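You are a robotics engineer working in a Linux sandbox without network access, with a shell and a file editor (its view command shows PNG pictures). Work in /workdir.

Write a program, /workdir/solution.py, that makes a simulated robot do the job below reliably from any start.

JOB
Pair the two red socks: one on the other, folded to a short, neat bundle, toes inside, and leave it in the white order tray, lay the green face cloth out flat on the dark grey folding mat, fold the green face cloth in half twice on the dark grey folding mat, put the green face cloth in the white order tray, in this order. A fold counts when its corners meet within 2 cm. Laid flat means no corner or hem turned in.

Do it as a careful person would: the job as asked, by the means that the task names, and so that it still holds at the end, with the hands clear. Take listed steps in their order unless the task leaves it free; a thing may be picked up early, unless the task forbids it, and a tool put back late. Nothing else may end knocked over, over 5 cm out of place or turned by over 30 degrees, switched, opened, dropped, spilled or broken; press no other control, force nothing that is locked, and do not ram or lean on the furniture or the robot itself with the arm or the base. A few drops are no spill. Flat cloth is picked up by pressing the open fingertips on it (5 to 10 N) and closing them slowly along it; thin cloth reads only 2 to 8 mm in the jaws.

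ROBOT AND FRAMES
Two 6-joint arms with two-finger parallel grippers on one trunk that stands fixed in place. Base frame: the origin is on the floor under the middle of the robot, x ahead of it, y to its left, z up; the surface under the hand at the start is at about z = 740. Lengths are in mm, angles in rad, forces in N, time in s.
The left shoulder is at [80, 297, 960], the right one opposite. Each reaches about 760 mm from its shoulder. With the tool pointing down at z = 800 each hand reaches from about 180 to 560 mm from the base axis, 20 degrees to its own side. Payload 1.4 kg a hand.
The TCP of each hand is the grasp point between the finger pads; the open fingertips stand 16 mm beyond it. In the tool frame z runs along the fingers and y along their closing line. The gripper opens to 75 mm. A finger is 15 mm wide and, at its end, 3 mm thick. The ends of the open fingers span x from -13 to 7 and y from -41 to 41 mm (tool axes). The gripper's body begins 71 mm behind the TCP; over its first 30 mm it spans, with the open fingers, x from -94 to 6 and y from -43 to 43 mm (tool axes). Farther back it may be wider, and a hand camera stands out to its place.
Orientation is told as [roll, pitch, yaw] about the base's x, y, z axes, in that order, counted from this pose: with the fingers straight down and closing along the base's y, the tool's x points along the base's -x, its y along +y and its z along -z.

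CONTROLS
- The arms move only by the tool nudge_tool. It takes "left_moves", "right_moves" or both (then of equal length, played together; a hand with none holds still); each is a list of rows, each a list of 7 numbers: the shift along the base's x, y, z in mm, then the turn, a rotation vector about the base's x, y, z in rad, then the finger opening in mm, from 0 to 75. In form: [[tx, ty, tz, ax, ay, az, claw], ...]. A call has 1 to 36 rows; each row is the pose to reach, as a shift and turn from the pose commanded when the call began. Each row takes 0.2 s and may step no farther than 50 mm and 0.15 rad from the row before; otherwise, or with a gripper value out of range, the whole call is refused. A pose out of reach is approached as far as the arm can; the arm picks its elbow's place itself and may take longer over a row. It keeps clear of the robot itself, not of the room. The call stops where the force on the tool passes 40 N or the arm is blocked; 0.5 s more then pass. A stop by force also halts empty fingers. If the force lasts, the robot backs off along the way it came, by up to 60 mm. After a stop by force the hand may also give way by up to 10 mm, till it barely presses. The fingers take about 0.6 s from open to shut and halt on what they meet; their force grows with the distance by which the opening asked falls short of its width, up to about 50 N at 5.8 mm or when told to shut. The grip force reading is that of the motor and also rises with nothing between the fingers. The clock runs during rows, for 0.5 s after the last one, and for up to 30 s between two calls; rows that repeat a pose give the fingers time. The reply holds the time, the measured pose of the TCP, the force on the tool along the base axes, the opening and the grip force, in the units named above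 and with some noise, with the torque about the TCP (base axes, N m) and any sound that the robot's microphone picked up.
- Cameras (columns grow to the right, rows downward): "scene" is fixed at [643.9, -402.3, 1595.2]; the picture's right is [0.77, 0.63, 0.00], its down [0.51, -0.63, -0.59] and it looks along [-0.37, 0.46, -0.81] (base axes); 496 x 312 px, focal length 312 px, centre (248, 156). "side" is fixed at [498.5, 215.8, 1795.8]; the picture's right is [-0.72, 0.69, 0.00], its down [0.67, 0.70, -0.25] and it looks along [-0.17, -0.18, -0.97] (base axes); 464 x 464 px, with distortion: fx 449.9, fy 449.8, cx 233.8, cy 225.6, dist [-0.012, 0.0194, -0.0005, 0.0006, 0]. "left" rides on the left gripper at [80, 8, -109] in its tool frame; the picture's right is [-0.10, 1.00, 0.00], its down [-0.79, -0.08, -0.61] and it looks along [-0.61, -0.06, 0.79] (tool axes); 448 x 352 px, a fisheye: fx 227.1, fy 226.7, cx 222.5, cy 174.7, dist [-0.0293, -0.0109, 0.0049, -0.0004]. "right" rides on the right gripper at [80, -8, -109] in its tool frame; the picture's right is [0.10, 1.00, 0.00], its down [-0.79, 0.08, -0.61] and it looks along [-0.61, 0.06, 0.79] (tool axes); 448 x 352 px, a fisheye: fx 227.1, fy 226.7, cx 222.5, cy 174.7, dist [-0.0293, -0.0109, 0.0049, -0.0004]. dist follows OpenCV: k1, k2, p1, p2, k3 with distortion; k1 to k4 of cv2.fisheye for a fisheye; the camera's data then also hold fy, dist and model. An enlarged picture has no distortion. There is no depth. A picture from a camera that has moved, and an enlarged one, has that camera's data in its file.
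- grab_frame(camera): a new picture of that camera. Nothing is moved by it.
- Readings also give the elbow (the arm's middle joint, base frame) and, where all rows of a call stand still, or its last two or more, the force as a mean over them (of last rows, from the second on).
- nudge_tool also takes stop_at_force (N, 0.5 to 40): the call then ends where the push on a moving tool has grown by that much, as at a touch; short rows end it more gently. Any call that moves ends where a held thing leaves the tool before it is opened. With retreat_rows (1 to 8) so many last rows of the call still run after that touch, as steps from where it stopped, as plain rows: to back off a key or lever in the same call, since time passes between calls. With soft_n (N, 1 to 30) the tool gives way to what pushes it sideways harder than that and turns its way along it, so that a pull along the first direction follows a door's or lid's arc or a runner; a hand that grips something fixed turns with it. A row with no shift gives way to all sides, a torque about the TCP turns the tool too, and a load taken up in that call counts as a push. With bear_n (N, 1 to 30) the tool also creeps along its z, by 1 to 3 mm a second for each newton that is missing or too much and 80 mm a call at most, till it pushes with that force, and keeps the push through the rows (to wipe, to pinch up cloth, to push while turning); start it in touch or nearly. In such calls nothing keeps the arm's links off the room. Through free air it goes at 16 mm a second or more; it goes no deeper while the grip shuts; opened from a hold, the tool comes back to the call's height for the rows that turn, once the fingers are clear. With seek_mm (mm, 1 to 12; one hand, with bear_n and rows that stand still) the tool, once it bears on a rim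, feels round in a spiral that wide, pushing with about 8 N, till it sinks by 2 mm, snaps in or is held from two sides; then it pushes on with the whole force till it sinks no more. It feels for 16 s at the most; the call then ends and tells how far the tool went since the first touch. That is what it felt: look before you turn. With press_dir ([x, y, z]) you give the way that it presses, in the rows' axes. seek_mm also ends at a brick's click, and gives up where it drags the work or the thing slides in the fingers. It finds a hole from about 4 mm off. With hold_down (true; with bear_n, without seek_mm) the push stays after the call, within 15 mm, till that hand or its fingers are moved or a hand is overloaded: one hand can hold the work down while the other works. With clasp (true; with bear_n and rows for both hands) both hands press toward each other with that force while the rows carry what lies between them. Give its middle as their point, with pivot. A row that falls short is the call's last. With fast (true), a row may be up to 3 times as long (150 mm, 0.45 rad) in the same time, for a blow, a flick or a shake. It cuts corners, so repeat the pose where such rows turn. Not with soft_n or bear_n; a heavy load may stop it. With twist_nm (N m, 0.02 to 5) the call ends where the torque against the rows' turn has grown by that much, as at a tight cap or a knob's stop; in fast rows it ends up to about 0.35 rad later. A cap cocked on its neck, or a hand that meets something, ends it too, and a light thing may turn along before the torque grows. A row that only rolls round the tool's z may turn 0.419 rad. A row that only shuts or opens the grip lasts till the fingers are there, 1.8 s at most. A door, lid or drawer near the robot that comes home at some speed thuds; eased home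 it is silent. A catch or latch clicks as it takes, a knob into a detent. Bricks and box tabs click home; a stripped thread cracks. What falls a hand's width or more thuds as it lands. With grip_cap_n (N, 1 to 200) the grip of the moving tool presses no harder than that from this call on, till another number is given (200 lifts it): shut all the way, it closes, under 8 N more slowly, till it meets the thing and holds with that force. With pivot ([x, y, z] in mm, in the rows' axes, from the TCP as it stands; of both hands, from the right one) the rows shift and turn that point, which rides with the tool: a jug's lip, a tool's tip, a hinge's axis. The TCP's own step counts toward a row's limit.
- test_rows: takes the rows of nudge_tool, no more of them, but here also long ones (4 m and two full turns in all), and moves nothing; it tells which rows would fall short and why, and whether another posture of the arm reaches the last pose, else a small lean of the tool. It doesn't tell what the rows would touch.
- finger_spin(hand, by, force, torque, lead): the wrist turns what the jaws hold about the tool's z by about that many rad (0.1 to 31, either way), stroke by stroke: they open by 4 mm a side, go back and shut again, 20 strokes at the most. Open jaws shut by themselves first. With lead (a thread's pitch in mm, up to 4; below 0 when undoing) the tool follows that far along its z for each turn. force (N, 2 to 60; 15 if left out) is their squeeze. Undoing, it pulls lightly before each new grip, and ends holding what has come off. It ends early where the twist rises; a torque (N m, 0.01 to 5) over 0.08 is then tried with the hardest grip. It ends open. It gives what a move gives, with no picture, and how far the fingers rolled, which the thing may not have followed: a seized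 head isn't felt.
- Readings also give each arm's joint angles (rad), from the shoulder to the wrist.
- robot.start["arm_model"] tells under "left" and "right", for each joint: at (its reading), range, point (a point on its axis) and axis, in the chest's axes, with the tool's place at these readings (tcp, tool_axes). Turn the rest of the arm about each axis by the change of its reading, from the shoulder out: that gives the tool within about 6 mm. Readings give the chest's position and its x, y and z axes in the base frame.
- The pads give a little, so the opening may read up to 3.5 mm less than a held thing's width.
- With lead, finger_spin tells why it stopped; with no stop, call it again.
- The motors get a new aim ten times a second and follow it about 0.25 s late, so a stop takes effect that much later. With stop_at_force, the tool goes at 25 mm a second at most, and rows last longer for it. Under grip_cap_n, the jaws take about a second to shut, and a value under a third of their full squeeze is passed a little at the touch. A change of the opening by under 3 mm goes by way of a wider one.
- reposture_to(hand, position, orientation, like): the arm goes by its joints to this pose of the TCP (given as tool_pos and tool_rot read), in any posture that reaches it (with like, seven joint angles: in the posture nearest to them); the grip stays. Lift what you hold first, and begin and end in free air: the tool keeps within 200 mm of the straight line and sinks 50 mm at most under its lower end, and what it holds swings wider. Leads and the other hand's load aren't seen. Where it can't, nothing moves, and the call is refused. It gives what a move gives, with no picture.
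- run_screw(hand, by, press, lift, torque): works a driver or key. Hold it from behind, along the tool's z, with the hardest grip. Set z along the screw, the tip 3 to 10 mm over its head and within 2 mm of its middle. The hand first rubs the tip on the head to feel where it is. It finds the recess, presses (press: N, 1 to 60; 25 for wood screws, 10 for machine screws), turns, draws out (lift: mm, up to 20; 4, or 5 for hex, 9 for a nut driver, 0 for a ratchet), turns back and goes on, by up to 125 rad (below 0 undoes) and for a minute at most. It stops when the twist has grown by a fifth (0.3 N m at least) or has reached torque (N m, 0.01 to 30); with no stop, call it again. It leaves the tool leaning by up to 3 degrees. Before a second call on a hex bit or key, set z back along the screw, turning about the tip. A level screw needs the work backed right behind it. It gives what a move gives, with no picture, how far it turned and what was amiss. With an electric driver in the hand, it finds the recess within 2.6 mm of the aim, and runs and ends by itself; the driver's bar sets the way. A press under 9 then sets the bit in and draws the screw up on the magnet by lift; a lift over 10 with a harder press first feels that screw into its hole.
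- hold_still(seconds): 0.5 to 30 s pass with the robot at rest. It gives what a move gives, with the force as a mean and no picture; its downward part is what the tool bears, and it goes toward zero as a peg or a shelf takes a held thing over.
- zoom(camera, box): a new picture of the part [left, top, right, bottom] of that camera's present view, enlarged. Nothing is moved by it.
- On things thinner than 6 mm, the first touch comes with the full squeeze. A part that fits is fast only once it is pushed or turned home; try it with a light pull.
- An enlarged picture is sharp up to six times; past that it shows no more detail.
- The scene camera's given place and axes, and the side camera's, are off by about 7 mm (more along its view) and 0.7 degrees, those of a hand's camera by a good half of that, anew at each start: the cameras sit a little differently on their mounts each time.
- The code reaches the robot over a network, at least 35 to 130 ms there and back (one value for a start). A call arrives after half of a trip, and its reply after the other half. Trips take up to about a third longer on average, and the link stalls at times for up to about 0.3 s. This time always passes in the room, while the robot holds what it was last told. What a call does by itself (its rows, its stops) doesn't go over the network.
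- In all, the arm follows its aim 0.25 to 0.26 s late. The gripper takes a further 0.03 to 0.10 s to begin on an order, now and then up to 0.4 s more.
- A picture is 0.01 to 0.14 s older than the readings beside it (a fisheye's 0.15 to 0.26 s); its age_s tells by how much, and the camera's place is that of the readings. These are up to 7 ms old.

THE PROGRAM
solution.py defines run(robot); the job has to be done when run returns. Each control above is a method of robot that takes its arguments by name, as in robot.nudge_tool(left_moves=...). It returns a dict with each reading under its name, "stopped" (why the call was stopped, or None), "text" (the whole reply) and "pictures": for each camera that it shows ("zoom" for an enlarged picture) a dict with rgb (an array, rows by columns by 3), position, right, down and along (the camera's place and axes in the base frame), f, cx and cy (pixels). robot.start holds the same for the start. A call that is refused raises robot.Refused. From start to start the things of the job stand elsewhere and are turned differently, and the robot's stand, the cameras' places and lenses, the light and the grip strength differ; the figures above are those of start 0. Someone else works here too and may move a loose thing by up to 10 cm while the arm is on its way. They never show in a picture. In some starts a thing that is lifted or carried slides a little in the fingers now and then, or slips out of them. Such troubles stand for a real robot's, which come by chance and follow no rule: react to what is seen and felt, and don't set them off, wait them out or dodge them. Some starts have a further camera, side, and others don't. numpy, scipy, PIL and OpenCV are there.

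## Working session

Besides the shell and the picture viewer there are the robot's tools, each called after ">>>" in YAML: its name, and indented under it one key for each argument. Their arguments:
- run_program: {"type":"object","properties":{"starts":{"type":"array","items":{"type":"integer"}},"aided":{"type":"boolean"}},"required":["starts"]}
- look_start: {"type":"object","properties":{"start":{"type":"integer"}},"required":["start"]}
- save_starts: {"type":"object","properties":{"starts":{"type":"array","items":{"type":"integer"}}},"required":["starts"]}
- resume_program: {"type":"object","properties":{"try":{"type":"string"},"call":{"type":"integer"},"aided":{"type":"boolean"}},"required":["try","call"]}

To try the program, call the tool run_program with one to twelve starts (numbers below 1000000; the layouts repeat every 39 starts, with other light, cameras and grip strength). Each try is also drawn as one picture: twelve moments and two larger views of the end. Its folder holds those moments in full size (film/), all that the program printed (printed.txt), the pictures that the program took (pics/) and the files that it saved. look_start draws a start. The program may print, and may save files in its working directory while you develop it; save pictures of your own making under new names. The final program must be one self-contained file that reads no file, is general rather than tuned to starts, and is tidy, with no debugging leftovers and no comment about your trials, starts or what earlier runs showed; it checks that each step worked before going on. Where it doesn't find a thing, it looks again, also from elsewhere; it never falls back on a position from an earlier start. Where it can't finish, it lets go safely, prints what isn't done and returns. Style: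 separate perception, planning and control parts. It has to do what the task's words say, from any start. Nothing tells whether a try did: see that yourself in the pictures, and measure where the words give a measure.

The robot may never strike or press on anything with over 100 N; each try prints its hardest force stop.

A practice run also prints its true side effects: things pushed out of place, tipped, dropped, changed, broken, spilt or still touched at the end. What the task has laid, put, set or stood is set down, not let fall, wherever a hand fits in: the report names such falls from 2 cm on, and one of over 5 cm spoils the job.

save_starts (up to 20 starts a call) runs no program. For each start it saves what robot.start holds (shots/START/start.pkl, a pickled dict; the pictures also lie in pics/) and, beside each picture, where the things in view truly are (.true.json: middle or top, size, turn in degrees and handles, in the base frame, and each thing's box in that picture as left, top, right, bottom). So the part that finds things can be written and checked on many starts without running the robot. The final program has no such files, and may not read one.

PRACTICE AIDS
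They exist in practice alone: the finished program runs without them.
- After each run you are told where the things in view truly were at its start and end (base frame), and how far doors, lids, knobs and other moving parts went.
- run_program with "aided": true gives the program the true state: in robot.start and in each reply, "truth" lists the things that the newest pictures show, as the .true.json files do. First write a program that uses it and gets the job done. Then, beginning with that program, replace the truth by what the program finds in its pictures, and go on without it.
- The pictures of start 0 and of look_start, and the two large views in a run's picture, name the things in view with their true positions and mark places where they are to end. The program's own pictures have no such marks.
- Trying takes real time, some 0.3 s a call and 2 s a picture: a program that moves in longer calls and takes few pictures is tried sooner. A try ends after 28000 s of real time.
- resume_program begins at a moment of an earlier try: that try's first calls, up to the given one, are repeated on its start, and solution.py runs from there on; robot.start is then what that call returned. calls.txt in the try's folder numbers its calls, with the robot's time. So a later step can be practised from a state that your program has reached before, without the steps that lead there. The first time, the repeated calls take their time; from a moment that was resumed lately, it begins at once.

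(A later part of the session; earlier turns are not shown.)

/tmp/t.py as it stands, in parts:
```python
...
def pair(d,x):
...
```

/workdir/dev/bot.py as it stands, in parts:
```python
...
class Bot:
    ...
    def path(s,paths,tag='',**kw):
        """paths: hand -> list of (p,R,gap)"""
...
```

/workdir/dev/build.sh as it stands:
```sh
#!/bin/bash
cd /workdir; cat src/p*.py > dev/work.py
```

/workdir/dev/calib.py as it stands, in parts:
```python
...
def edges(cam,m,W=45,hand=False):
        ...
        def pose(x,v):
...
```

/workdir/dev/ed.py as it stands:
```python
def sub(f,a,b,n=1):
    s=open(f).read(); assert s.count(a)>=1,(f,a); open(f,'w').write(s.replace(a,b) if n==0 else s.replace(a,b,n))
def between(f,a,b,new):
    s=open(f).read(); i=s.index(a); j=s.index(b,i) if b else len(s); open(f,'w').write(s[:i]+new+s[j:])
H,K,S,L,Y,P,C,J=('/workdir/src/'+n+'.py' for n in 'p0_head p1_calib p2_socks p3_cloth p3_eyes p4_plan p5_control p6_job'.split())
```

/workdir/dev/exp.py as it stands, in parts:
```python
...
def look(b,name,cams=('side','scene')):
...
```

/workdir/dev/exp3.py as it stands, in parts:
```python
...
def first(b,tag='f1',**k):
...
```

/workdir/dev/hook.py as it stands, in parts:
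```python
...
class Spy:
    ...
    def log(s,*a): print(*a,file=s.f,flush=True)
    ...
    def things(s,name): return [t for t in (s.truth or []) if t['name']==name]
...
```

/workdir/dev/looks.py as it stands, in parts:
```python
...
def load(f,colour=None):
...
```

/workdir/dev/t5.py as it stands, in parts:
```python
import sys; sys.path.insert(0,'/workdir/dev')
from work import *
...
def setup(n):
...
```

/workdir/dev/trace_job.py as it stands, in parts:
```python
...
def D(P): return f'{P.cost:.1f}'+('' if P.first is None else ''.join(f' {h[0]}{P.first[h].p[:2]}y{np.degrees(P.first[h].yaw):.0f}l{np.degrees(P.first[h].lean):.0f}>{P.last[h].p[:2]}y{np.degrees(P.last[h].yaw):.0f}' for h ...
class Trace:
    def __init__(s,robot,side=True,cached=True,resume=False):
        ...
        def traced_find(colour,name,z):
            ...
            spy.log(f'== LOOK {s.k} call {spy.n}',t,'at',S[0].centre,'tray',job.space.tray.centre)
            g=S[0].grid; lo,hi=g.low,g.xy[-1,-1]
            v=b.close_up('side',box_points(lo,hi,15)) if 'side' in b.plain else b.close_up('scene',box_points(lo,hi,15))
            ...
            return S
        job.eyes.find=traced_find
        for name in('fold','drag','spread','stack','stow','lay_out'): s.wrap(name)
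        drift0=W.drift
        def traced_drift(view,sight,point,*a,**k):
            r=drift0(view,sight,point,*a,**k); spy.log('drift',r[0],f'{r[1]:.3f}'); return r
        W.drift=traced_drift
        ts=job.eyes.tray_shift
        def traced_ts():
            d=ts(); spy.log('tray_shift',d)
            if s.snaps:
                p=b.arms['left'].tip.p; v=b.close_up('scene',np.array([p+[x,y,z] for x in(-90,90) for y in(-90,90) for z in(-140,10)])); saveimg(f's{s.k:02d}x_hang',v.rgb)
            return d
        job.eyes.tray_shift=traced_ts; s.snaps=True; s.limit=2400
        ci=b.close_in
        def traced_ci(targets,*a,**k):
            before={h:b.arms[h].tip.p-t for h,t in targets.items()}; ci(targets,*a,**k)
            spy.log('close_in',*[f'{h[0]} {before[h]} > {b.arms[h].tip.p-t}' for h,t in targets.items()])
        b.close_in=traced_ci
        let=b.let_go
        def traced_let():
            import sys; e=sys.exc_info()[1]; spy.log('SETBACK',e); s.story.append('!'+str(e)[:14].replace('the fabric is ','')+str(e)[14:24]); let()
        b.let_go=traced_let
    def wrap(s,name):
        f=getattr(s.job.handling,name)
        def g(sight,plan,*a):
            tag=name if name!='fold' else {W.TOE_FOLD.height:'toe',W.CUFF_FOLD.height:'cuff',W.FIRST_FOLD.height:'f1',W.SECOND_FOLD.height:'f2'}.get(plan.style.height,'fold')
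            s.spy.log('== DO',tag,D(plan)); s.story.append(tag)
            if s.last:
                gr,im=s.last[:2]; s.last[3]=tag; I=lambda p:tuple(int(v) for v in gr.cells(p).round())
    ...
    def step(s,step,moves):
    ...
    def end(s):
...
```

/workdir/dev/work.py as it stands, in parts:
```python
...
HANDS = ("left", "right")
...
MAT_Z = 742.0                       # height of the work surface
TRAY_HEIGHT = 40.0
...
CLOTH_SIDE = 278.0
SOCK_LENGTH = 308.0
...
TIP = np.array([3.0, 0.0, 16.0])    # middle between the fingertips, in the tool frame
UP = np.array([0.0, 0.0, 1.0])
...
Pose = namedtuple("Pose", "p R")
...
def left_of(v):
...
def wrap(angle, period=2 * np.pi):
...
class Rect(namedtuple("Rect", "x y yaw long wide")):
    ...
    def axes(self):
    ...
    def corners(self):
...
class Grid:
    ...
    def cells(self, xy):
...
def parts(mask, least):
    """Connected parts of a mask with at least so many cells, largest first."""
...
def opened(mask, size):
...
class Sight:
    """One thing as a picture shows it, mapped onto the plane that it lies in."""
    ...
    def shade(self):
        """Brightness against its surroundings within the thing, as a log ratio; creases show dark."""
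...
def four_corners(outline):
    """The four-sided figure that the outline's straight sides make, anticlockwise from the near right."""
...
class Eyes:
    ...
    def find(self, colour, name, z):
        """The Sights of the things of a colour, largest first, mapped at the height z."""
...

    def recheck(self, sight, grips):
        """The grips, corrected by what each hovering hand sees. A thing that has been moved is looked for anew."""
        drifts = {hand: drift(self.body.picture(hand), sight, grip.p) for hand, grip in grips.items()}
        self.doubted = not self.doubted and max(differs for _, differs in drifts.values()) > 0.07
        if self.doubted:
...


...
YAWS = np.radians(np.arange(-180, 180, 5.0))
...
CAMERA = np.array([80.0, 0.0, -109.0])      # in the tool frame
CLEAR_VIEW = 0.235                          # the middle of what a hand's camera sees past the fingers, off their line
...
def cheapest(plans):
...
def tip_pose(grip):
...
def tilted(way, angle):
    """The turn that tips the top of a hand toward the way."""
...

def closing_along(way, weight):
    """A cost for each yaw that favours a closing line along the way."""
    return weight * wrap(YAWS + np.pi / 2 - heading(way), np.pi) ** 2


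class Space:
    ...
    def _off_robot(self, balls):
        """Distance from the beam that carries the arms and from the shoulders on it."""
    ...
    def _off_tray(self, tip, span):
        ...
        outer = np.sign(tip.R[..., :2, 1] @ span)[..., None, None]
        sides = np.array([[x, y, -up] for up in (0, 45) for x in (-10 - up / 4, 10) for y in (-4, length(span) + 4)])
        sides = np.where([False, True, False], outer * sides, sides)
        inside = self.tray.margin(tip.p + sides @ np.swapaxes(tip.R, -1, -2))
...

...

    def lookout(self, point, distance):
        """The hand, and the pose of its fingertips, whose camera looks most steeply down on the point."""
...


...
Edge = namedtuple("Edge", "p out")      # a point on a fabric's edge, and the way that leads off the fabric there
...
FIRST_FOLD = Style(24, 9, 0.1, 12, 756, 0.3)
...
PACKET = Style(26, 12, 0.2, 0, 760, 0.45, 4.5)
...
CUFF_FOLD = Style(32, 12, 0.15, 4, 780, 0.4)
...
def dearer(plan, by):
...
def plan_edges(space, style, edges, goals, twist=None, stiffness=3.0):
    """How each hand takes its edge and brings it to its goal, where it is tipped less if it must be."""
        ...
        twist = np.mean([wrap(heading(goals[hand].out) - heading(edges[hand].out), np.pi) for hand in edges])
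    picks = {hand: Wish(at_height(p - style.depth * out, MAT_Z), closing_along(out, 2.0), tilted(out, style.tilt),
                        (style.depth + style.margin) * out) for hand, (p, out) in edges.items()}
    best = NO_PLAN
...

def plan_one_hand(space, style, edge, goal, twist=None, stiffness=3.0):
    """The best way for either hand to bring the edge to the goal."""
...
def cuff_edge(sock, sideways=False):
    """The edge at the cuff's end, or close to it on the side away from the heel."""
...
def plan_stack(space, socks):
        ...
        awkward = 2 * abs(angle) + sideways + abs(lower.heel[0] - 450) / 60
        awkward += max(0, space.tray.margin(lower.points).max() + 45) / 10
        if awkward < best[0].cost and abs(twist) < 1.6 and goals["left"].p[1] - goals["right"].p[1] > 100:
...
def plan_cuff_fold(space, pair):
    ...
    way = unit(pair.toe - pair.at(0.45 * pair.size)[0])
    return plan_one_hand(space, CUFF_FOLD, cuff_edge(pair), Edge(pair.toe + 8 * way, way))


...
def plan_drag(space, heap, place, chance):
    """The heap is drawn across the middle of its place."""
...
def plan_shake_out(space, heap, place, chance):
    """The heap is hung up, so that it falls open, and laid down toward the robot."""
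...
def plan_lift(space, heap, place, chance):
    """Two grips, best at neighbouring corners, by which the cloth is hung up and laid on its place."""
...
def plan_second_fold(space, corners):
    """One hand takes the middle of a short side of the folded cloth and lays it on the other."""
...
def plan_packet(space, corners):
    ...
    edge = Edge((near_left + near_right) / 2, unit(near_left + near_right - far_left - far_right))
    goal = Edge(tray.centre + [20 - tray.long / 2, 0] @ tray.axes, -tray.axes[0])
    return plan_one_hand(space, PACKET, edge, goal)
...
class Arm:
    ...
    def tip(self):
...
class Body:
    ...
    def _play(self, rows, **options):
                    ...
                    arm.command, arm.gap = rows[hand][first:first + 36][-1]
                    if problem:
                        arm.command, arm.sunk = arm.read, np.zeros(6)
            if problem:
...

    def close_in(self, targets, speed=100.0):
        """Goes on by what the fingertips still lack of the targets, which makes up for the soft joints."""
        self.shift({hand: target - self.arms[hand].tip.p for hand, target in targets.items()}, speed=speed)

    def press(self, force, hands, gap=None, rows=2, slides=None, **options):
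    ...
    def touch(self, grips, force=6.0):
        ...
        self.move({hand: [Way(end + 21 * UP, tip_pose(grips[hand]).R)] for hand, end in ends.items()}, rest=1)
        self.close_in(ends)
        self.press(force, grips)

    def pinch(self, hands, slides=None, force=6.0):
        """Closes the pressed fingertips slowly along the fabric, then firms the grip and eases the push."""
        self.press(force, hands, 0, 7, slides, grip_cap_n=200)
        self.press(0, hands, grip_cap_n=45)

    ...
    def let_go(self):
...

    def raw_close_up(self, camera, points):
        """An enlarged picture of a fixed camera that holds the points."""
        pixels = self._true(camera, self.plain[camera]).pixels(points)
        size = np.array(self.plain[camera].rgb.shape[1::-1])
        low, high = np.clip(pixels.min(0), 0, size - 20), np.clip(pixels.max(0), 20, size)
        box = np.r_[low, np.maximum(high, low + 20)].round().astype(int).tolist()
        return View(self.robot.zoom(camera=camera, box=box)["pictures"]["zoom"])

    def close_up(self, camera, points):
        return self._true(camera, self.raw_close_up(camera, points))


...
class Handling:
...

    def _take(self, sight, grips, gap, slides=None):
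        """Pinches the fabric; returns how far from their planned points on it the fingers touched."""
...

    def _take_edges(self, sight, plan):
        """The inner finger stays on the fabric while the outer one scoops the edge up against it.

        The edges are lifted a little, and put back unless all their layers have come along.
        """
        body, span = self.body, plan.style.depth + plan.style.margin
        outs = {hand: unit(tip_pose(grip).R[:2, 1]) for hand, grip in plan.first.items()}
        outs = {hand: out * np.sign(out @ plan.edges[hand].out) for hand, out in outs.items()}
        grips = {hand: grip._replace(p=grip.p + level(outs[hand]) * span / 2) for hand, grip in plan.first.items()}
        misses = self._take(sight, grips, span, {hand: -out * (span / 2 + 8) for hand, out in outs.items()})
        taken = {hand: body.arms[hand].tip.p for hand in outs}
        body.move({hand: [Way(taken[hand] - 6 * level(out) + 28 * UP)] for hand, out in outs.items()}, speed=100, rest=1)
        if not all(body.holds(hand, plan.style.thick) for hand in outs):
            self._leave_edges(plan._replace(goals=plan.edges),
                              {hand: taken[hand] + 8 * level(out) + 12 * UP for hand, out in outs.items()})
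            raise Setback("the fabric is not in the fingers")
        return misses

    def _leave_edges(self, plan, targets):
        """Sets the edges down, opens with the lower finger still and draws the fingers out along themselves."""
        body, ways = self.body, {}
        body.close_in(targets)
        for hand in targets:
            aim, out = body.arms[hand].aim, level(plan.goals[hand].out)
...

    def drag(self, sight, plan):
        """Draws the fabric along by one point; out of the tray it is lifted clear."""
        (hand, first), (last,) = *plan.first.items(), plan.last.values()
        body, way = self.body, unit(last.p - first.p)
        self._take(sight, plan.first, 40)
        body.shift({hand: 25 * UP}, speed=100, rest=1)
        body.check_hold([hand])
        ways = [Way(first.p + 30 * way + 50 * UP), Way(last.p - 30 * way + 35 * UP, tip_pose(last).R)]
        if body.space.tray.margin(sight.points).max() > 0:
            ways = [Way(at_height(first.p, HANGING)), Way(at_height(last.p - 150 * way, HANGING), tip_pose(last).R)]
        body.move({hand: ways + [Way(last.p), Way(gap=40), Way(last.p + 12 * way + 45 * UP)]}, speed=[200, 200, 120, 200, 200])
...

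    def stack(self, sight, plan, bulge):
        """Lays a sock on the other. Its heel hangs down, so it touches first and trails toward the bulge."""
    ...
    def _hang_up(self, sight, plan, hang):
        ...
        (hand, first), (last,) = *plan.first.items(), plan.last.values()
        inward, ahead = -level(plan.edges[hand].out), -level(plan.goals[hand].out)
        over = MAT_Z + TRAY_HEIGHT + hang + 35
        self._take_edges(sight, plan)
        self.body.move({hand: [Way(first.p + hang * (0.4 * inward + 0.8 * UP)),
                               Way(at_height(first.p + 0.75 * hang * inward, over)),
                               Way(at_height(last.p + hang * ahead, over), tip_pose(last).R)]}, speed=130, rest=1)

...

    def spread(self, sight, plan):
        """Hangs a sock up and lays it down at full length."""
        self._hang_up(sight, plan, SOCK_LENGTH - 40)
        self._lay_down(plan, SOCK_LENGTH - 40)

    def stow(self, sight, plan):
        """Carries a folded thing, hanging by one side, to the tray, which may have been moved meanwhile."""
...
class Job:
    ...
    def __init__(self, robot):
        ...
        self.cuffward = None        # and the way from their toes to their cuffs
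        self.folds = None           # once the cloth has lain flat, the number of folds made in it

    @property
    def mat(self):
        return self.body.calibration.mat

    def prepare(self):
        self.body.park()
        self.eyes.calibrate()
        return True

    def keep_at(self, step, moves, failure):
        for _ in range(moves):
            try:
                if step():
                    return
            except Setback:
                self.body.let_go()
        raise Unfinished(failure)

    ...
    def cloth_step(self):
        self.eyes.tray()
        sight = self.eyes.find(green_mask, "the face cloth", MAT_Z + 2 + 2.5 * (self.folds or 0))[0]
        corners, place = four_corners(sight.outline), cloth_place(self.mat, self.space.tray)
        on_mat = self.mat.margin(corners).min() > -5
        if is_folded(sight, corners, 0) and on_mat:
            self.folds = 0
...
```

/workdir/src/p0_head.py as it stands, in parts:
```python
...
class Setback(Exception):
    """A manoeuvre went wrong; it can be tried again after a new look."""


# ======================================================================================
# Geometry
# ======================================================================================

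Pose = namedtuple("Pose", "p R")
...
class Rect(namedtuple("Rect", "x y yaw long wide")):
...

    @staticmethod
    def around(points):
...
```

```bash
cd /workdir && cat > /tmp/e.py <<'E'
import sys; sys.path.insert(0,'/workdir/dev')
from ed import *
between(P,'    def lookout(self','''

# ======================================================================================
# Planning: taking fabric''','''    def lookout(self, outline):
        """The hand, and the pose of its fingertips, whose camera shows the outline best from above."""
        yaws, tilts = np.meshgrid(YAWS, np.arange(0, 0.9, 0.05))
        middle = at_height(Rect.around(outline).centre, MAT_Z)
        distance = np.maximum(260, 2.9 * (np.abs(direction(yaws) @ (outline - middle[:2]).T).max(-1) + 22))
        lens = CAMERA + np.multiply.outer(distance, [-np.sin(CLEAR_VIEW), 0, np.cos(CLEAR_VIEW)])
        options = []
        for hand, chain in self.chains.items():
            R = turn(np.multiply.outer(tilts, np.cross(unit((middle - chain.base) * [1, 1, 0]), UP)))
            R = R @ tool_axes(yaws, -CLEAR_VIEW)
            tool = Pose(middle - (R @ lens[..., None])[..., 0], R)
            _, slack, roll = chain.solve(tool)
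            fits = (slack > 0.12) & (np.abs(roll) < chain.most_roll - 0.25) & (self._off_robot(chain.balls(tool)) > 20)
            cost = np.where(fits, tilts + distance / 500 + 0.03 * np.abs(yaws), np.inf)
            k = np.unravel_index(cost.argmin(), cost.shape)
            options.append((cost[k], hand, Pose(tool.p[k] + R[k] @ TIP, R[k])))
        return min(options)[1:]
''')
# control
sub(C,'''        self.close_in(ends)
        self.press(force, grips)
''','''        self.close_in(ends)
        if any(self.arms[hand].tip.p[2] > MAT_Z + 30 for hand in grips):
            raise Setback("the fingers have met something")
        self.press(force, grips)
''')
sub(C,'''    def close_in(self, targets, speed=100.0):
        """Goes on by what the fingertips still lack of the targets, which makes up for the soft joints."""
        self.shift({hand: target - self.arms[hand].tip.p for hand, target in targets.items()}, speed=speed)
''','''    def close_in(self, targets, tries=1):
        """Goes on by what the fingertips still lack of the targets, which makes up for the soft joints."""
        for _ in range(tries):
            self.shift({hand: target - self.arms[hand].tip.p for hand, target in targets.items()}, speed=100)
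            if all(length((target - self.arms[hand].tip.p)[:2]) < 3 for hand, target in targets.items()):
                return
''')
sub(C,'def pinch(self, hands, slides=None, force=6.0):','def pinch(self, slides, force=6.0):')
sub(C,'''        self.press(force, hands, 0, 7, slides, grip_cap_n=200)
        self.press(0, hands, grip_cap_n=45)''','''        self.press(force, slides, 0, 7, slides, grip_cap_n=200)
        self.press(0, slides, grip_cap_n=45)''')
between(C,'    def raw_close_up(',None,'''    def raw_close_up(self, camera, points):
        """An enlarged picture that holds the points."""
        view = self.picture(camera) if camera in HANDS else self._true(camera, self.plain[camera])
        pixels, size = view.pixels(points), np.array(view.rgb.shape[1::-1])
        low, high = np.clip(pixels.min(0), 0, size - 20), np.clip(pixels.max(0), 20, size)
        box = np.r_[low, np.maximum(high, low + 20)].round().astype(int).tolist()
        return View(self.robot.zoom(camera=camera, box=box)["pictures"]["zoom"])

    def close_up(self, camera, points):
        return self._true(camera, self.raw_close_up(camera, points))
''')
sub(Y,'''    def recheck(self''','''    def from_above(self, sight):
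        """The same thing as a hand's camera shows it from above, where nothing hides or distorts its outline."""
        body, (hand, pose) = self.body, self.body.space.lookout(sight.outline)
        grid = Grid(sight.outline.min(0) - 30, sight.outline.max(0) + 30, 1.0)
        body.move({hand: [Way(at_height(pose.p, max(pose.p[2], 920)), pose.R), Way(*pose)]}, speed=240, rest=3)
        view = body.close_up(hand, at_height(sight.outline + 20 * unit(sight.outline - sight.centre), MAT_Z))
        body.park([hand])
        top = grid.warp(view, sight.z)
        found = parts(opened(sight.colour(top), 3), 0.5 * sight.area)
        if not found:
            raise Setback("the fabric is not where it was")
        return Sight(grid, top, found[0], sight.z, sight.colour)

    def recheck(self''')
sub(Y,'max(differs for _, differs in drifts.values()) > 0.07','any(differs > 0.12 or length(shift) > 15 for shift, differs in drifts.values())')
between(J,'    def _take(self','        taken = {','''    def _take_edges(self, sight, plan):
        """The inner finger stays on the fabric while the outer one scoops the edge up against it.

        The edges are lifted a little, and put back unless all their layers have come along.
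        Returns how far from their planned points on the fabric the fingers touched.
        """
        body, span = self.body, plan.style.depth + plan.style.margin
        outs = {hand: unit(tip_pose(grip).R[:2, 1]) for hand, grip in plan.first.items()}
        outs = {hand: out * np.sign(out @ plan.edges[hand].out) for hand, out in outs.items()}
        grips = {hand: grip._replace(p=grip.p + level(outs[hand]) * span / 2) for hand, grip in plan.first.items()}
        body.hover(grips, span)
        grips = self.eyes.recheck(sight, grips)
        body.touch(grips)
        misses = {hand: (body.arms[hand].tip.p - grip.p)[:2] for hand, grip in grips.items()}
        body.pinch({hand: -out * (span / 2 + 8) for hand, out in outs.items()})
''')
sub(J,'''    def _leave_edges(self, plan, targets):''','''    def _leave_edges(self, plan, targets, tries=3):''')
sub(J,'body.close_in(targets)\n        for hand in targets','body.close_in(targets, tries)\n        for hand in targets')
sub(J,'+ 12 * UP for hand, out in outs.items()})','+ 12 * UP for hand, out in outs.items()}, 1)')
between(J,'    def drag(self','    def stack(','''    def drag(self, sight, plan):
        """Draws the fabric along the bench by one point of its edge."""
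        (hand, first), (last,) = *plan.first.items(), plan.last.values()
        way = unit(last.p - first.p)
        self._take_edges(sight, plan)
        self.body.move({hand: [Way(first.p + 30 * way + 50 * UP), Way(last.p - 30 * way + 30 * UP, tip_pose(last).R),
                               Way(last.p + 4 * UP)]}, speed=[200, 200, 120], rest=1)
        self._leave_edges(plan, {hand: last.p}, 1)

''')
sub(J,'''        inward, ahead = -level(plan.edges[hand].out), -level(plan.goals[hand].out)
        over = MAT_Z + TRAY_HEIGHT + hang + 35
        self._take_edges(sight, plan)
        self.body.move({hand: [Way(first.p + hang * (0.4 * inward + 0.8 * UP)),
                               Way(at_height(first.p + 0.75 * hang * inward, over)),
''','''        inward, ahead = level(sight.centre - first.p[:2]), -level(plan.goals[hand].out)
        over = MAT_Z + TRAY_HEIGHT + hang + 35
        self._take_edges(sight, plan)
        self.body.move({hand: [Way(first.p + inward + 0.8 * hang * UP), Way(at_height(first.p + 1.6 * inward, over)),
''')
between(J,'    def spread(self','    def stow(','''    def spread(self, sight, plan):
        """Hangs a sock or the cloth up by one point, so that it falls open, and lays it down at full length."""
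        self._hang_up(sight, plan, SOCK_LENGTH - 40)
        self._lay_down(plan, SOCK_LENGTH - 40)

''')
between(J,'        sight = self.eyes.find(green_mask','        corners, place','''        sight = self.eyes.find(green_mask, "the face cloth", MAT_Z + 2 + 2.5 * (self.folds or 0))[0]
        if self.folds is not None or sight.area > 0.85 * CLOTH_SIDE ** 2:
            sight = self.eyes.from_above(sight)
''')
between(J,'        self.folds = None\n        if length(sight.centre','    @staticmethod','''        self.folds = None
        return self.open_out(sight, place)

    def open_out(self, sight, place):
        """Makes one move toward a cloth that lies flat on its place."""
        in_tray = self.space.tray.margin(sight.points).max() > 0
        if not in_tray and length(sight.centre - place.centre) > 170:
            return self.carry_out(self.handling.drag, sight, plan_drag(self.space, sight, place, self.chance))
        if not in_tray and sight.area > self.chance.uniform(0.3, 0.5) * CLOTH_SIDE ** 2:
            plan = plan_lift(self.space, sight, place, self.chance)
            if np.isfinite(plan.cost):
                return self.handling.lay_out(sight, plan)
        return self.carry_out(self.handling.spread, sight, plan_shake_out(self.space, sight, place, self.chance))

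''')
sub(J,'''            except Setback:
                self.body.let_go()
''','''            except Setback:
                self.body.let_go()
''')
E
python /tmp/e.py && bash dev/build.sh && cat > /tmp/a.py <<'E'
import sys; sys.path.insert(0,'/workdir/dev')
from t5 import *
sp,mat,tray,S,socks=setup(3)
for pt in ([400,-70],[420,30],[450,130],[450,-70],[350,0],[330,365],[420,440]):
    o=''
    for sz in ((278,278),(139,278),(139,139)):
        h,p=sp.lookout(Rect(*pt,0,*sz).corners); cam=tool_at(p).p+p.R@CAMERA
        o+=f' | {h[0]} tip{p.p} cam{cam} tilt {np.degrees(np.arccos(unit(cam-at_height(pt,742))[2])):.0f} yaw {np.degrees(heading(-p.R[:,0])):.0f}'
    print(pt,o)
E
python /tmp/a.py;  (for p in 0,3,4,7,21,23,24 32,38,22,1,12,14,30; do python dev/t4.py $p > /tmp/t4_${p%%,*}.txt 2>&1 & done; wait; cat /tmp/t4_0.txt /tmp/t4_32.txt | cut -c1-210)
```

```text
[400, -70]  | r tip[ 347. -152. 1058.] cam[ 323. -122. 1200.] tilt 11 yaw -87 | r tip[424. -84. 873.] cam[ 356. -100. 1002.] tilt 11 yaw 1 | r tip[ 404. -116.  885.] cam[ 400.  -70. 1024.] tilt 0 yaw -85
[420, 30]  | l tip[ 344.  133. 1047.] cam[ 310.  113. 1188.] tilt 17 yaw 85 | l tip[440.  49. 873.] cam[367.  69. 999.] tilt 14 yaw -1 | l tip[428.  75. 900.] cam[ 420.   30. 1039.] tilt 0 yaw 80
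[450, 130]  | l tip[ 391.  202. 1059.] cam[ 365.  167. 1200.] tilt 11 yaw 87 | l tip[466. 143. 874.] cam[390. 156. 999.] tilt 14 yaw -1 | l tip[450. 176. 868.] cam[ 450.  130. 1007.] tilt 0 yaw 90
[450, -70]  | r tip[ 394. -149. 1058.] cam[ 370. -117. 1200.] tilt 11 yaw -87 | r tip[468. -86. 874.] cam[ 393. -103.  999.] tilt 14 yaw 1 | r tip[ 454. -116.  885.] cam[ 450.  -70. 1024.] tilt 0 yaw -85
[350, 0]  | l tip[ 243.   60. 1085.] cam[ 264.   89. 1227.] tilt 14 yaw -171 | l tip[382.  14. 871.] cam[ 322.   29. 1004.] tilt 9 yaw -1 | l tip[362.  44. 913.] cam[ 350.   -0. 1053.] tilt 0 yaw 75
[330, 365]  | r tip[ 231.  235. 1029.] cam[ 254.  177. 1162.] tilt 26 yaw 172 | l tip[376. 365. 868.] cam[ 330.  365. 1007.] tilt 0 yaw -0 | l tip[376. 365. 868.] cam[ 330.  365. 1007.] tilt 0 yaw -0
[420, 440]  | l tip[ 345.  365. 1055.] cam[ 312.  398. 1194.] tilt 14 yaw -86 | l tip[448. 433. 873.] cam[ 383.  426. 1004.] tilt 9 yaw 1 | l tip[420. 394. 868.] cam[ 420.  440. 1007.] tilt 0 yaw -90
0 [350. 130.] [390. 399.] stack 2.2 l-85>-90 r-50>-50 a0 b0.30 x475 toe 0.0 l-60>-30 cuff 0.1 l0>-40 bun 0.1 l-30>5 [96. -3.] | f1 0.6 l-85>-85 r85>85 f2 0.9 l-15>-15 pk 2.4 l-80>-65 4s
3 [350.  80.] [431. 366.] stack 1.7 l0>0 r-40>-40 a20 b0.30 x468 toe 0.0 l-60>-30 cuff 0.0 l0>-40 bun 0.1 l-30>0 [ 95. -13.] | f1 0.6 l-85>-85 r85>85 f2 0.3 l0>0 pk 2.4 l65>55 3s
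4 [400.  80.] [654. 323.] stack 3.1 l-90>-90 r-55>-55 a0 b0.30 x372 toe 0.1 l-60>-25 cuff 0.0 l0>-35 bun 2.4 l-30>-10 [ 63. -20.] | f1 0.5 l-95>-95 r85>85 f2 0.0 l0>0 pk 2.4 l-80>-75 4s
7 [350.  80.] [350. 365.] stack 2.1 l20>15 r-50>-50 a0 b0.30 x474 toe 0.0 l-55>-25 cuff 0.1 l0>-40 bun 0.1 l-30>0 [ 95. -14.] | f1 0.6 l-85>-85 r85>85 f2 0.3 l0>0 pk 2.6 l-85>-80 3s
21 [350. -70.] [498. 227.] stack 1.8 l0>0 r-50>-50 a20 b0.30 x466 toe 0.2 r-55>-25 cuff 0.1 r0>-40 bun 0.3 l-30>-90 [81.  1.] | f1 0.5 l-85>-85 r85>85 f2 0.1 r0>0 pk 2.4 l-90>-90 3s
23 [450.  30.] [450. 315.] stack 6.0 l-90>-90 r-55>-55 a0 b0.30 x414 toe 0.0 l-60>-25 cuff 3.4 l60>15 bun 0.1 l-25>0 [ 95. -14.] | f1 0.4 l-90>-90 r85>85 f2 0.3 l0>0 pk 2.4 l-80>-70 4s
24 [400. -20.] [414. 241.] stack 5.3 l-90>-90 r-65>-65 a0 b0.30 x529 toe 0.3 l-55>-30 cuff 1.6 r35>-10 bun 0.2 l-30>-5 [ 94. -21.] | f1 0.7 l-95>-95 r90>90 f2 0.3 r0>0 pk 2.4 l-90>-95 3s
32 [350.  80.] [405. 348.] stack 3.2 l-90>-90 r-55>-50 a20 b0.30 x461 toe 0.0 l-60>-35 cuff 0.1 l0>-45 bun 0.1 l-30>0 [ 95. -11.] | f1 0.6 l-85>-85 r85>85 f2 0.6 l0>0 pk 2.4 l-80>-70 4s
38 [350. 130.] [350. 415.] stack 3.2 l-90>-90 r-50>-50 a0 b0.30 x484 toe 0.0 l-55>-25 cuff 0.2 l0>-35 bun 0.1 l-30>0 [ 95. -14.] | f1 0.7 l-85>-85 r85>85 f2 0.3 l0>0 pk 2.7 l-85>-80 3s
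22 [500. 130.] [526. 402.] stack 3.3 l-90>-90 r125>125 a0 b0.30 x450 toe 0.0 l-60>-30 cuff 1.0 l-25>-60 bun 0.2 l-25>-85 [80.  3.] | f1 1.4 l100>95 r75>75 f2 0.5 l0>0 pk 2.4 l-80>-70 2s
1 [500. -70.] [500. 215.] stack 3.2 l0>0 r-55>-55 a0 b0.30 x486 toe 0.2 l-55>-30 cuff 0.7 r15>-30 bun 0.3 l-30>-90 [80.  0.] | f1 1.3 l-70>-75 r80>80 f2 0.2 r0>0 pk 2.4 l-90>-90 1s
12 [500. 130.] [500. 415.] stack 1.1 l0>0 r130>130 a0 b0.30 x473 toe 0.0 l-55>-25 cuff 0.1 l0>-40 bun 0.2 l-30>0 [ 95. -15.] | f1 1.4 l100>95 r70>75 f2 0.3 l0>0 pk 2.4 l-80>-70 1s
14 [400. 130.] [400. 415.] stack 3.1 l-90>-90 r-50>-50 a0 b0.30 x524 toe 0.0 l-60>-25 cuff 0.1 l0>-35 bun 0.1 l-30>0 [ 95. -15.] | f1 0.6 l-90>-90 r80>80 f2 0.3 l0>0 pk 2.4 l-80>-70 2s
30 [400. -20.] [400. 265.] stack 2.6 l0>0 r-55>-55 a0 b0.30 x563 toe 0.4 l-55>-25 cuff 0.5 l0>-40 bun 0.3 l-25>0 [ 95. -14.] | f1 0.3 l-85>-85 r90>90 f2 0.2 r0>0 pk 2.4 l-80>-70 1s
```

```bash
cd /workdir && cat > /tmp/a.py <<'E'
import sys; sys.path.insert(0,'/workdir/dev')
from work import *
import json,glob
o=[]
for n in range(39):
    T=json.load(open(glob.glob(f'/workdir/shots/{n}/**/*side.true.json',recursive=True)[0])); T=T if isinstance(T,list) else T['things']
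    t=[t for t in T if t['name']=='white order tray' and 'top' in t][0]; tray=Rect(*t['top'][:2],wrap(np.radians(t['yaw']-90),np.pi),340,210)
    S=sorted([t for t in T if t['name']=='red sock'],key=lambda t:t['centre'][0])
    o.append(f"{n}:"+'/'.join(f"{-tray.margin(np.array(s['corners'][2:])).max():.0f}@{np.mean(s['corners'][2:],0)[0]:.0f}" for s in S))
print(' '.join(o))
E
python /tmp/a.py
```

```text
0:14@324/53@474 1:43@474/63@624 2:43@424/63@574 3:42@324/64@474 4:72@374/29@524 5:39@474/66@624 6:43@424/68@612 7:43@324/63@474 8:43@474/63@624 9:43@474/63@624 10:43@424/63@574 11:66@424/89@574 12:43@474/63@624 13:43@424/62@604 14:43@374/63@524 15:29@374/70@524 16:43@424/63@574 17:43@474/63@624 18:43@474/63@624 19:43@474/63@624 20:47@324/61@474 21:51@324/74@474 22:27@474/52@624 23:43@424/55@610 24:20@374/29@524 25:43@424/63@574 26:43@424/63@574 27:43@424/58@610 28:43@474/63@624 29:43@474/63@624 30:43@374/47@558 31:43@424/63@574 32:22@324/47@474 33:43@374/63@524 34:43@374/77@560 35:43@424/63@574 36:43@474/63@624 37:43@474/63@624 38:43@324/63@474
```

```bash
cd /workdir && cat > /tmp/e.py <<'E'
import sys; sys.path.insert(0,'/workdir/dev')
from ed import *
between(P,'        options = []\n        for hand, chain in self.chains.items():','''

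# ======================================================================================
# Planning: taking fabric''','''        hand = HANDS[int(middle[1] < 0)]
        chain = self.chains[hand]
        R = turn(np.multiply.outer(tilts, np.cross(unit((middle - chain.base) * [1, 1, 0]), UP)))
        R = R @ tool_axes(yaws, -CLEAR_VIEW)
        tool = Pose(middle - (R @ lens[..., None])[..., 0], R)
        _, slack, roll = chain.solve(tool)
        fits = (slack > 0.12) & (np.abs(roll) < chain.most_roll - 0.25) & (self._off_robot(chain.balls(tool)) > 20)
        cost = tilts + distance / 500 + 0.03 * np.abs(yaws) + 10 * ~fits
        k = np.unravel_index(cost.argmin(), cost.shape)
        return hand, Pose(tool.p[k] + R[k] @ TIP, R[k])
''')
sub(P,'''        sides = np.array([[x, y, -up] for up in (0, 45) for x in (-10 - up / 4, 10) for y in (-4, length(span) + 4)])
''','''        below_rim = MAT_Z + TRAY_HEIGHT + 3 - tip.p[2]
        sides = np.array([[x, y, -up] for up in (0, below_rim) for x in (-10 - up / 4, 10) for y in (-4, length(span) + 4)])
''')
sub(P,'''def closing_along(way, weight):
    """A cost for each yaw that favours a closing line along the way."""
    return weight * wrap(YAWS + np.pi / 2 - heading(way), np.pi) ** 2
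''','''def closing_along(way, weight, most=np.pi):
    """A cost for each yaw that favours a closing line along the way."""
    off = np.abs(wrap(YAWS + np.pi / 2 - heading(way), np.pi))
    return np.where(off < most, weight * off ** 2, np.inf)
''')
sub(P,'closing_along(out, 2.0), tilted(out, style.tilt),\n                        (style','closing_along(out, 2.0, 0.6),\n                        tilted(out, style.tilt), (style')
sub(P,'space.tray.margin(lower.points).max() + 45)','space.tray.margin(lower.points).max() + 35)')
sub(P,'''    return plan_one_hand(space, CUFF_FOLD, cuff_edge(pair), Edge(pair.toe + 8 * way, way))
''','''    return cheapest(dearer(plan_one_hand(space, style, cuff_edge(pair), Edge(pair.toe + 8 * way, way)), cramped)
                    for cramped, style in ((0, CUFF_FOLD), (0.4, CUFF_FOLD._replace(margin=6, tilt=0.03))))
''')
sub(P,'[20 - tray.long / 2, 0]','[30 - tray.long / 2, 0]')
sub(J,'''            except Setback:
                self.body.let_go()
''','''            except Setback:
                self.body.let_go()
''')
sub(C,'''        if any(self.arms[hand].tip.p[2] > MAT_Z + 30 for hand in grips):
            raise Setback("the fingers have met something")
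        self.press(force, grips)
''','''        if any(self.arms[hand].tip.p[2] > MAT_Z + 30 for hand in grips):
            raise Blocked("the fingers have met something")
        self.press(force, grips)
''')
sub(C,'''            if problem:
                raise Setback(problem)''','''            if problem:
                raise (Blocked if "force" in problem or "blocked" in problem else Setback)(problem)''')
sub(H,'''it can be tried again after a new look."""
''','''it can be tried again after a new look."""


class Blocked(Setback):
    """A hand has met something hard."""
''')
sub(J,'''            except Setback:
                self.body.let_go()
''','''            except Setback as setback:
                if isinstance(setback, Blocked):
                    self.space.caution = min(self.space.caution + 5, 18)
                self.body.let_go()
''')
E
python /tmp/e.py && bash dev/build.sh && grep -h -m1 SETBACK runs/022_start117/log.txt; (for p in 0,3,4,7,23 24,22,1,12,30; do python dev/t4.py $p > /tmp/t4_${p%%,*}.txt 2>&1 & done; wait; cat /tmp/t4_0.txt /tmp/t4_24.txt | cut -c1-210)
```

```text
SETBACK stopped in row 2 (left hand): the force on the tool passed its limit at 42 N (the readings are from after the stop); the commanded pose is now the measured one
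0 [350. 130.] [390. 399.] stack 2.2 l-85>-90 r-50>-50 a0 b0.30 x475 toe 0.0 l-60>-30 cuff 0.1 l0>-40 bun 0.1 l-30>5 [96. -3.] | f1 0.8 l-85>-85 r85>85 f2 0.4 l0>0 pk 0.7 l-85>-75 3s
3 [350.  80.] [431. 366.] stack 1.7 l0>0 r-40>-40 a20 b0.30 x468 toe 0.0 l-60>-30 cuff 0.0 l0>-40 bun 0.1 l-30>0 [ 95. -13.] | f1 0.6 l-85>-85 r85>85 f2 0.2 l0>0 pk 0.5 l-85>-85 2s
4 [400.  80.] [654. 323.] stack 3.1 l-90>-90 r-55>-55 a0 b0.30 x372 toe 0.1 l-60>-25 cuff 0.0 l0>-35 bun 2.4 l-30>-10 [ 63. -20.] | f1 0.5 l-95>-95 r85>85 f2 0.0 l0>0 pk 0.4 l-90>-95 3s
7 [350.  80.] [350. 365.] stack 1.7 l20>15 r-50>-50 a0 b0.30 x474 toe 0.0 l-55>-25 cuff 0.1 l0>-40 bun 0.1 l-30>0 [ 95. -14.] | f1 0.6 l-85>-85 r85>85 f2 0.2 l0>0 pk 2.0 l-80>-75 2s
23 [450.  30.] [450. 315.] stack 5.0 l-90>-90 r-55>-55 a0 b0.30 x414 toe 0.0 l-60>-25 cuff inf bun 0.1 l-25>0 [ 95. -14.] | f1 0.3 l-90>-90 r85>85 f2 0.2 l0>0 pk 0.4 l-90>-90 4s
24 [400. -20.] [414. 241.] stack 4.3 l-90>-90 r-65>-65 a0 b0.30 x529 toe 0.3 l-55>-30 cuff 1.0 l-5>-45 bun 0.2 l-30>-5 [ 94. -21.] | f1 0.7 l-95>-95 r90>90 f2 0.3 r0>0 pk 0.5 l-90>-95 2s
22 [500. 130.] [526. 402.] stack 1.7 l0>0 r125>125 a0 b0.30 x450 toe 0.0 l-60>-30 cuff 0.6 l0>-40 bun 0.2 l-25>-85 [80.  3.] | f1 1.3 l-75>-75 r75>75 f2 0.2 l0>0 pk 0.4 l-90>-85 1s
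1 [500. -70.] [500. 215.] stack 2.0 l0>0 r-55>-55 a0 b0.30 x486 toe 0.2 l-55>-30 cuff 0.7 r0>-40 bun 0.3 l-30>-90 [80.  0.] | f1 1.3 l-70>-75 r80>80 f2 0.2 r0>0 pk 0.3 l-90>-90 1s
12 [500. 130.] [500. 415.] stack 0.8 l0>0 r130>130 a0 b0.30 x473 toe 0.0 l-55>-25 cuff 0.1 l0>-40 bun 0.2 l-30>0 [ 95. -15.] | f1 1.4 l100>95 r70>75 f2 0.2 l0>0 pk 0.5 l-85>-85 1s
30 [400. -20.] [400. 265.] stack 1.8 l0>0 r-60>-60 a0 b0.30 x378 toe 0.1 l-60>-35 cuff 0.2 l0>-40 bun 0.1 l-30>0 [ 95. -14.] | f1 0.3 l-85>-85 r90>90 f2 0.2 r0>0 pk 0.5 l-90>-90 1s
```

```bash
cd /workdir && python - <<'E'
import sys; sys.path.insert(0,'/workdir/dev')
from ed import *
T='/workdir/dev/trace_job.py'
sub(T,'''        job.eyes.find=traced_find
''','''        job.eyes.find=traced_find
        fa=job.eyes.from_above
        def traced_fa(sight):
            cu=b.close_up; pic=b.picture; got={}
            b.close_up=lambda *a:got.setdefault('zoom',cu(*a)); b.picture=lambda *a:got.setdefault('plain',pic(*a))
            try: x=fa(sight)
            finally: del b.close_up,b.picture
            q=four_corners(x.outline); t=' '.join(f'{v:.0f}' for v in length(q-np.roll(q,-1,0)))+f' t{cKDTree(x.outline).query(q)[0].max():.0f} d{(x.shade()<-.08).sum()}'
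            spy.log('== ABOVE',t,'corners',q.ravel()); tc=s.true_corners()
            pickle.dump(dict(zoom=got['zoom'],plain=got['plain'],mat=job.mat,tray=job.space.tray,folds=job.folds,truth=tc,z=x.z,grid=(x.grid.low,x.grid.xy[-1,-1]),story=list(s.story)),open(f'above{s.k:02d}.pkl','wb'))
            g=x.grid; g2=Grid(g.low,g.xy[-1,-1],max(g.xy[-1,-1]-g.low)/400); im=np.ascontiguousarray(g2.warp(got['zoom'],x.z)[...,::-1])
            if tc is not None:
                for p in tc: cv2.circle(im,tuple(int(v) for v in g2.cells(p).round()),2,(0,0,255),-1)
            s.last=[g2,im,t+(f' E{s.error(job.folds):.0f}' if tc is not None else ''),'end']
            return x
        job.eyes.from_above=traced_fa
        le=job.handling._leave_edges; park=b.park
        def traced_le(plan,targets,*a):
            def p2(hands=HANDS):
                if s.releases:
                    for h in hands: b.raw_picture(h)
                    spy.log('released',spy.n)
                park(hands)
            b.park=p2
            try: le(plan,targets,*a)
            finally: del b.park
        job.handling._leave_edges=traced_le; s.releases=False
''')
sub(T,'''            g=S[0].grid; lo,hi''','''            if colour is green_mask and s.true_corners() is not None: spy.log('TRUE',s.story[-1:],s.true_corners().ravel())
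            g=S[0].grid; lo,hi''')
sub(T,'''    def wrap(s,name):''','''    def true_corners(s):
        t=s.spy.things('green face cloth'); return np.array(t[0]['corners']) if t else None
    def error(s,folds):
        """after one fold more than folds"""
        c=s.true_corners()[:,:2]; d=length(c[:,None]-c)
        if folds is None: return np.abs(length(c-np.roll(c,1,0))-278).max()
        if folds==0: return min(max(d[0,1],d[2,3]),max(d[0,3],d[1,2]))
        return d.max()
    def wrap(s,name):''')
sub(T,"s.spy.log('== DO',tag,D(plan));","s.spy.log('== DO',tag,D(plan),'edges',*[f'{h[0]}{plan.edges[h].p}>{plan.goals[h].p}' for h in plan.edges]);")
open('/workdir/dev/sol_cyc.py','w').write('''import sys; sys.path.insert(0,'/workdir/dev')
from trace_job import *
def run(robot):
    n=Spy(robot).number
    T=Trace(robot,side=n%2==0); T.prepare(); T.limit=3900; T.releases=True; job=T.job; V=dict(k=n//2)
    real=W.is_folded
    def verdict(sight,corners,folds):
        r=real(sight,corners,folds)
        if folds==0: return r
        e=T.error(folds-1)
        if e<60: T.story.append(f'E{e:.0f}'+'+-'[not r])
        return e<40
    W.is_folded=verdict
    def first(space,corners):
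        V['k']+=1; bias=(0,0,6)[V['k']%3]; T.spy.log('VAR bias',bias)
        near_right, far_right, far_left, near_left = corners
        second = plan_second_fold(space, [near_right, (near_right + far_right) / 2, (near_left + far_left) / 2, near_left])
        aside = bias * next(iter(second.edges.values())).out if np.isfinite(second.cost) else 0
        across, out = unit(far_left + near_left - far_right - near_right), unit(far_left + far_right - near_left - near_right)
        edges = {"left": Edge(far_left - 16 * across, out), "right": Edge(far_right + 16 * across, out)}
        goals = {"left": Edge(near_left - 16 * across - aside, -out), "right": Edge(near_right + 16 * across - aside, -out)}
        return plan_edges(space, FIRST_FOLD, edges, goals)
    W.plan_first_fold=first
    def packet(space,corners):
        tray, (near_right, far_right, far_left, near_left) = space.tray, corners
        side=np.sign(T.true_corners()[:,1].mean()-corners[:,1].mean())*(0,25)[V['k']%2]; T.spy.log('VAR side',side)
        out=unit(near_left + near_right - far_left - far_right)
        edge = Edge((near_left + near_right) / 2-side*left_of(out), out)
        goal = Edge(tray.centre + [30 - tray.long / 2, side] @ tray.axes, -tray.axes[0])
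        return plan_one_hand(space, PACKET, edge, goal)
    W.plan_packet=packet
    if T.step(job.sock_step,8):
        while T.step(job.cloth_step,14): job.folds=None
    T.end()
''')
E
cp dev/sol_cyc.py solution.py; python -c "
import ast,sys
for f in ('solution.py','dev/trace_job.py','dev/work.py'): ast.parse(open(f).read())"
```

```text
(no output)
```

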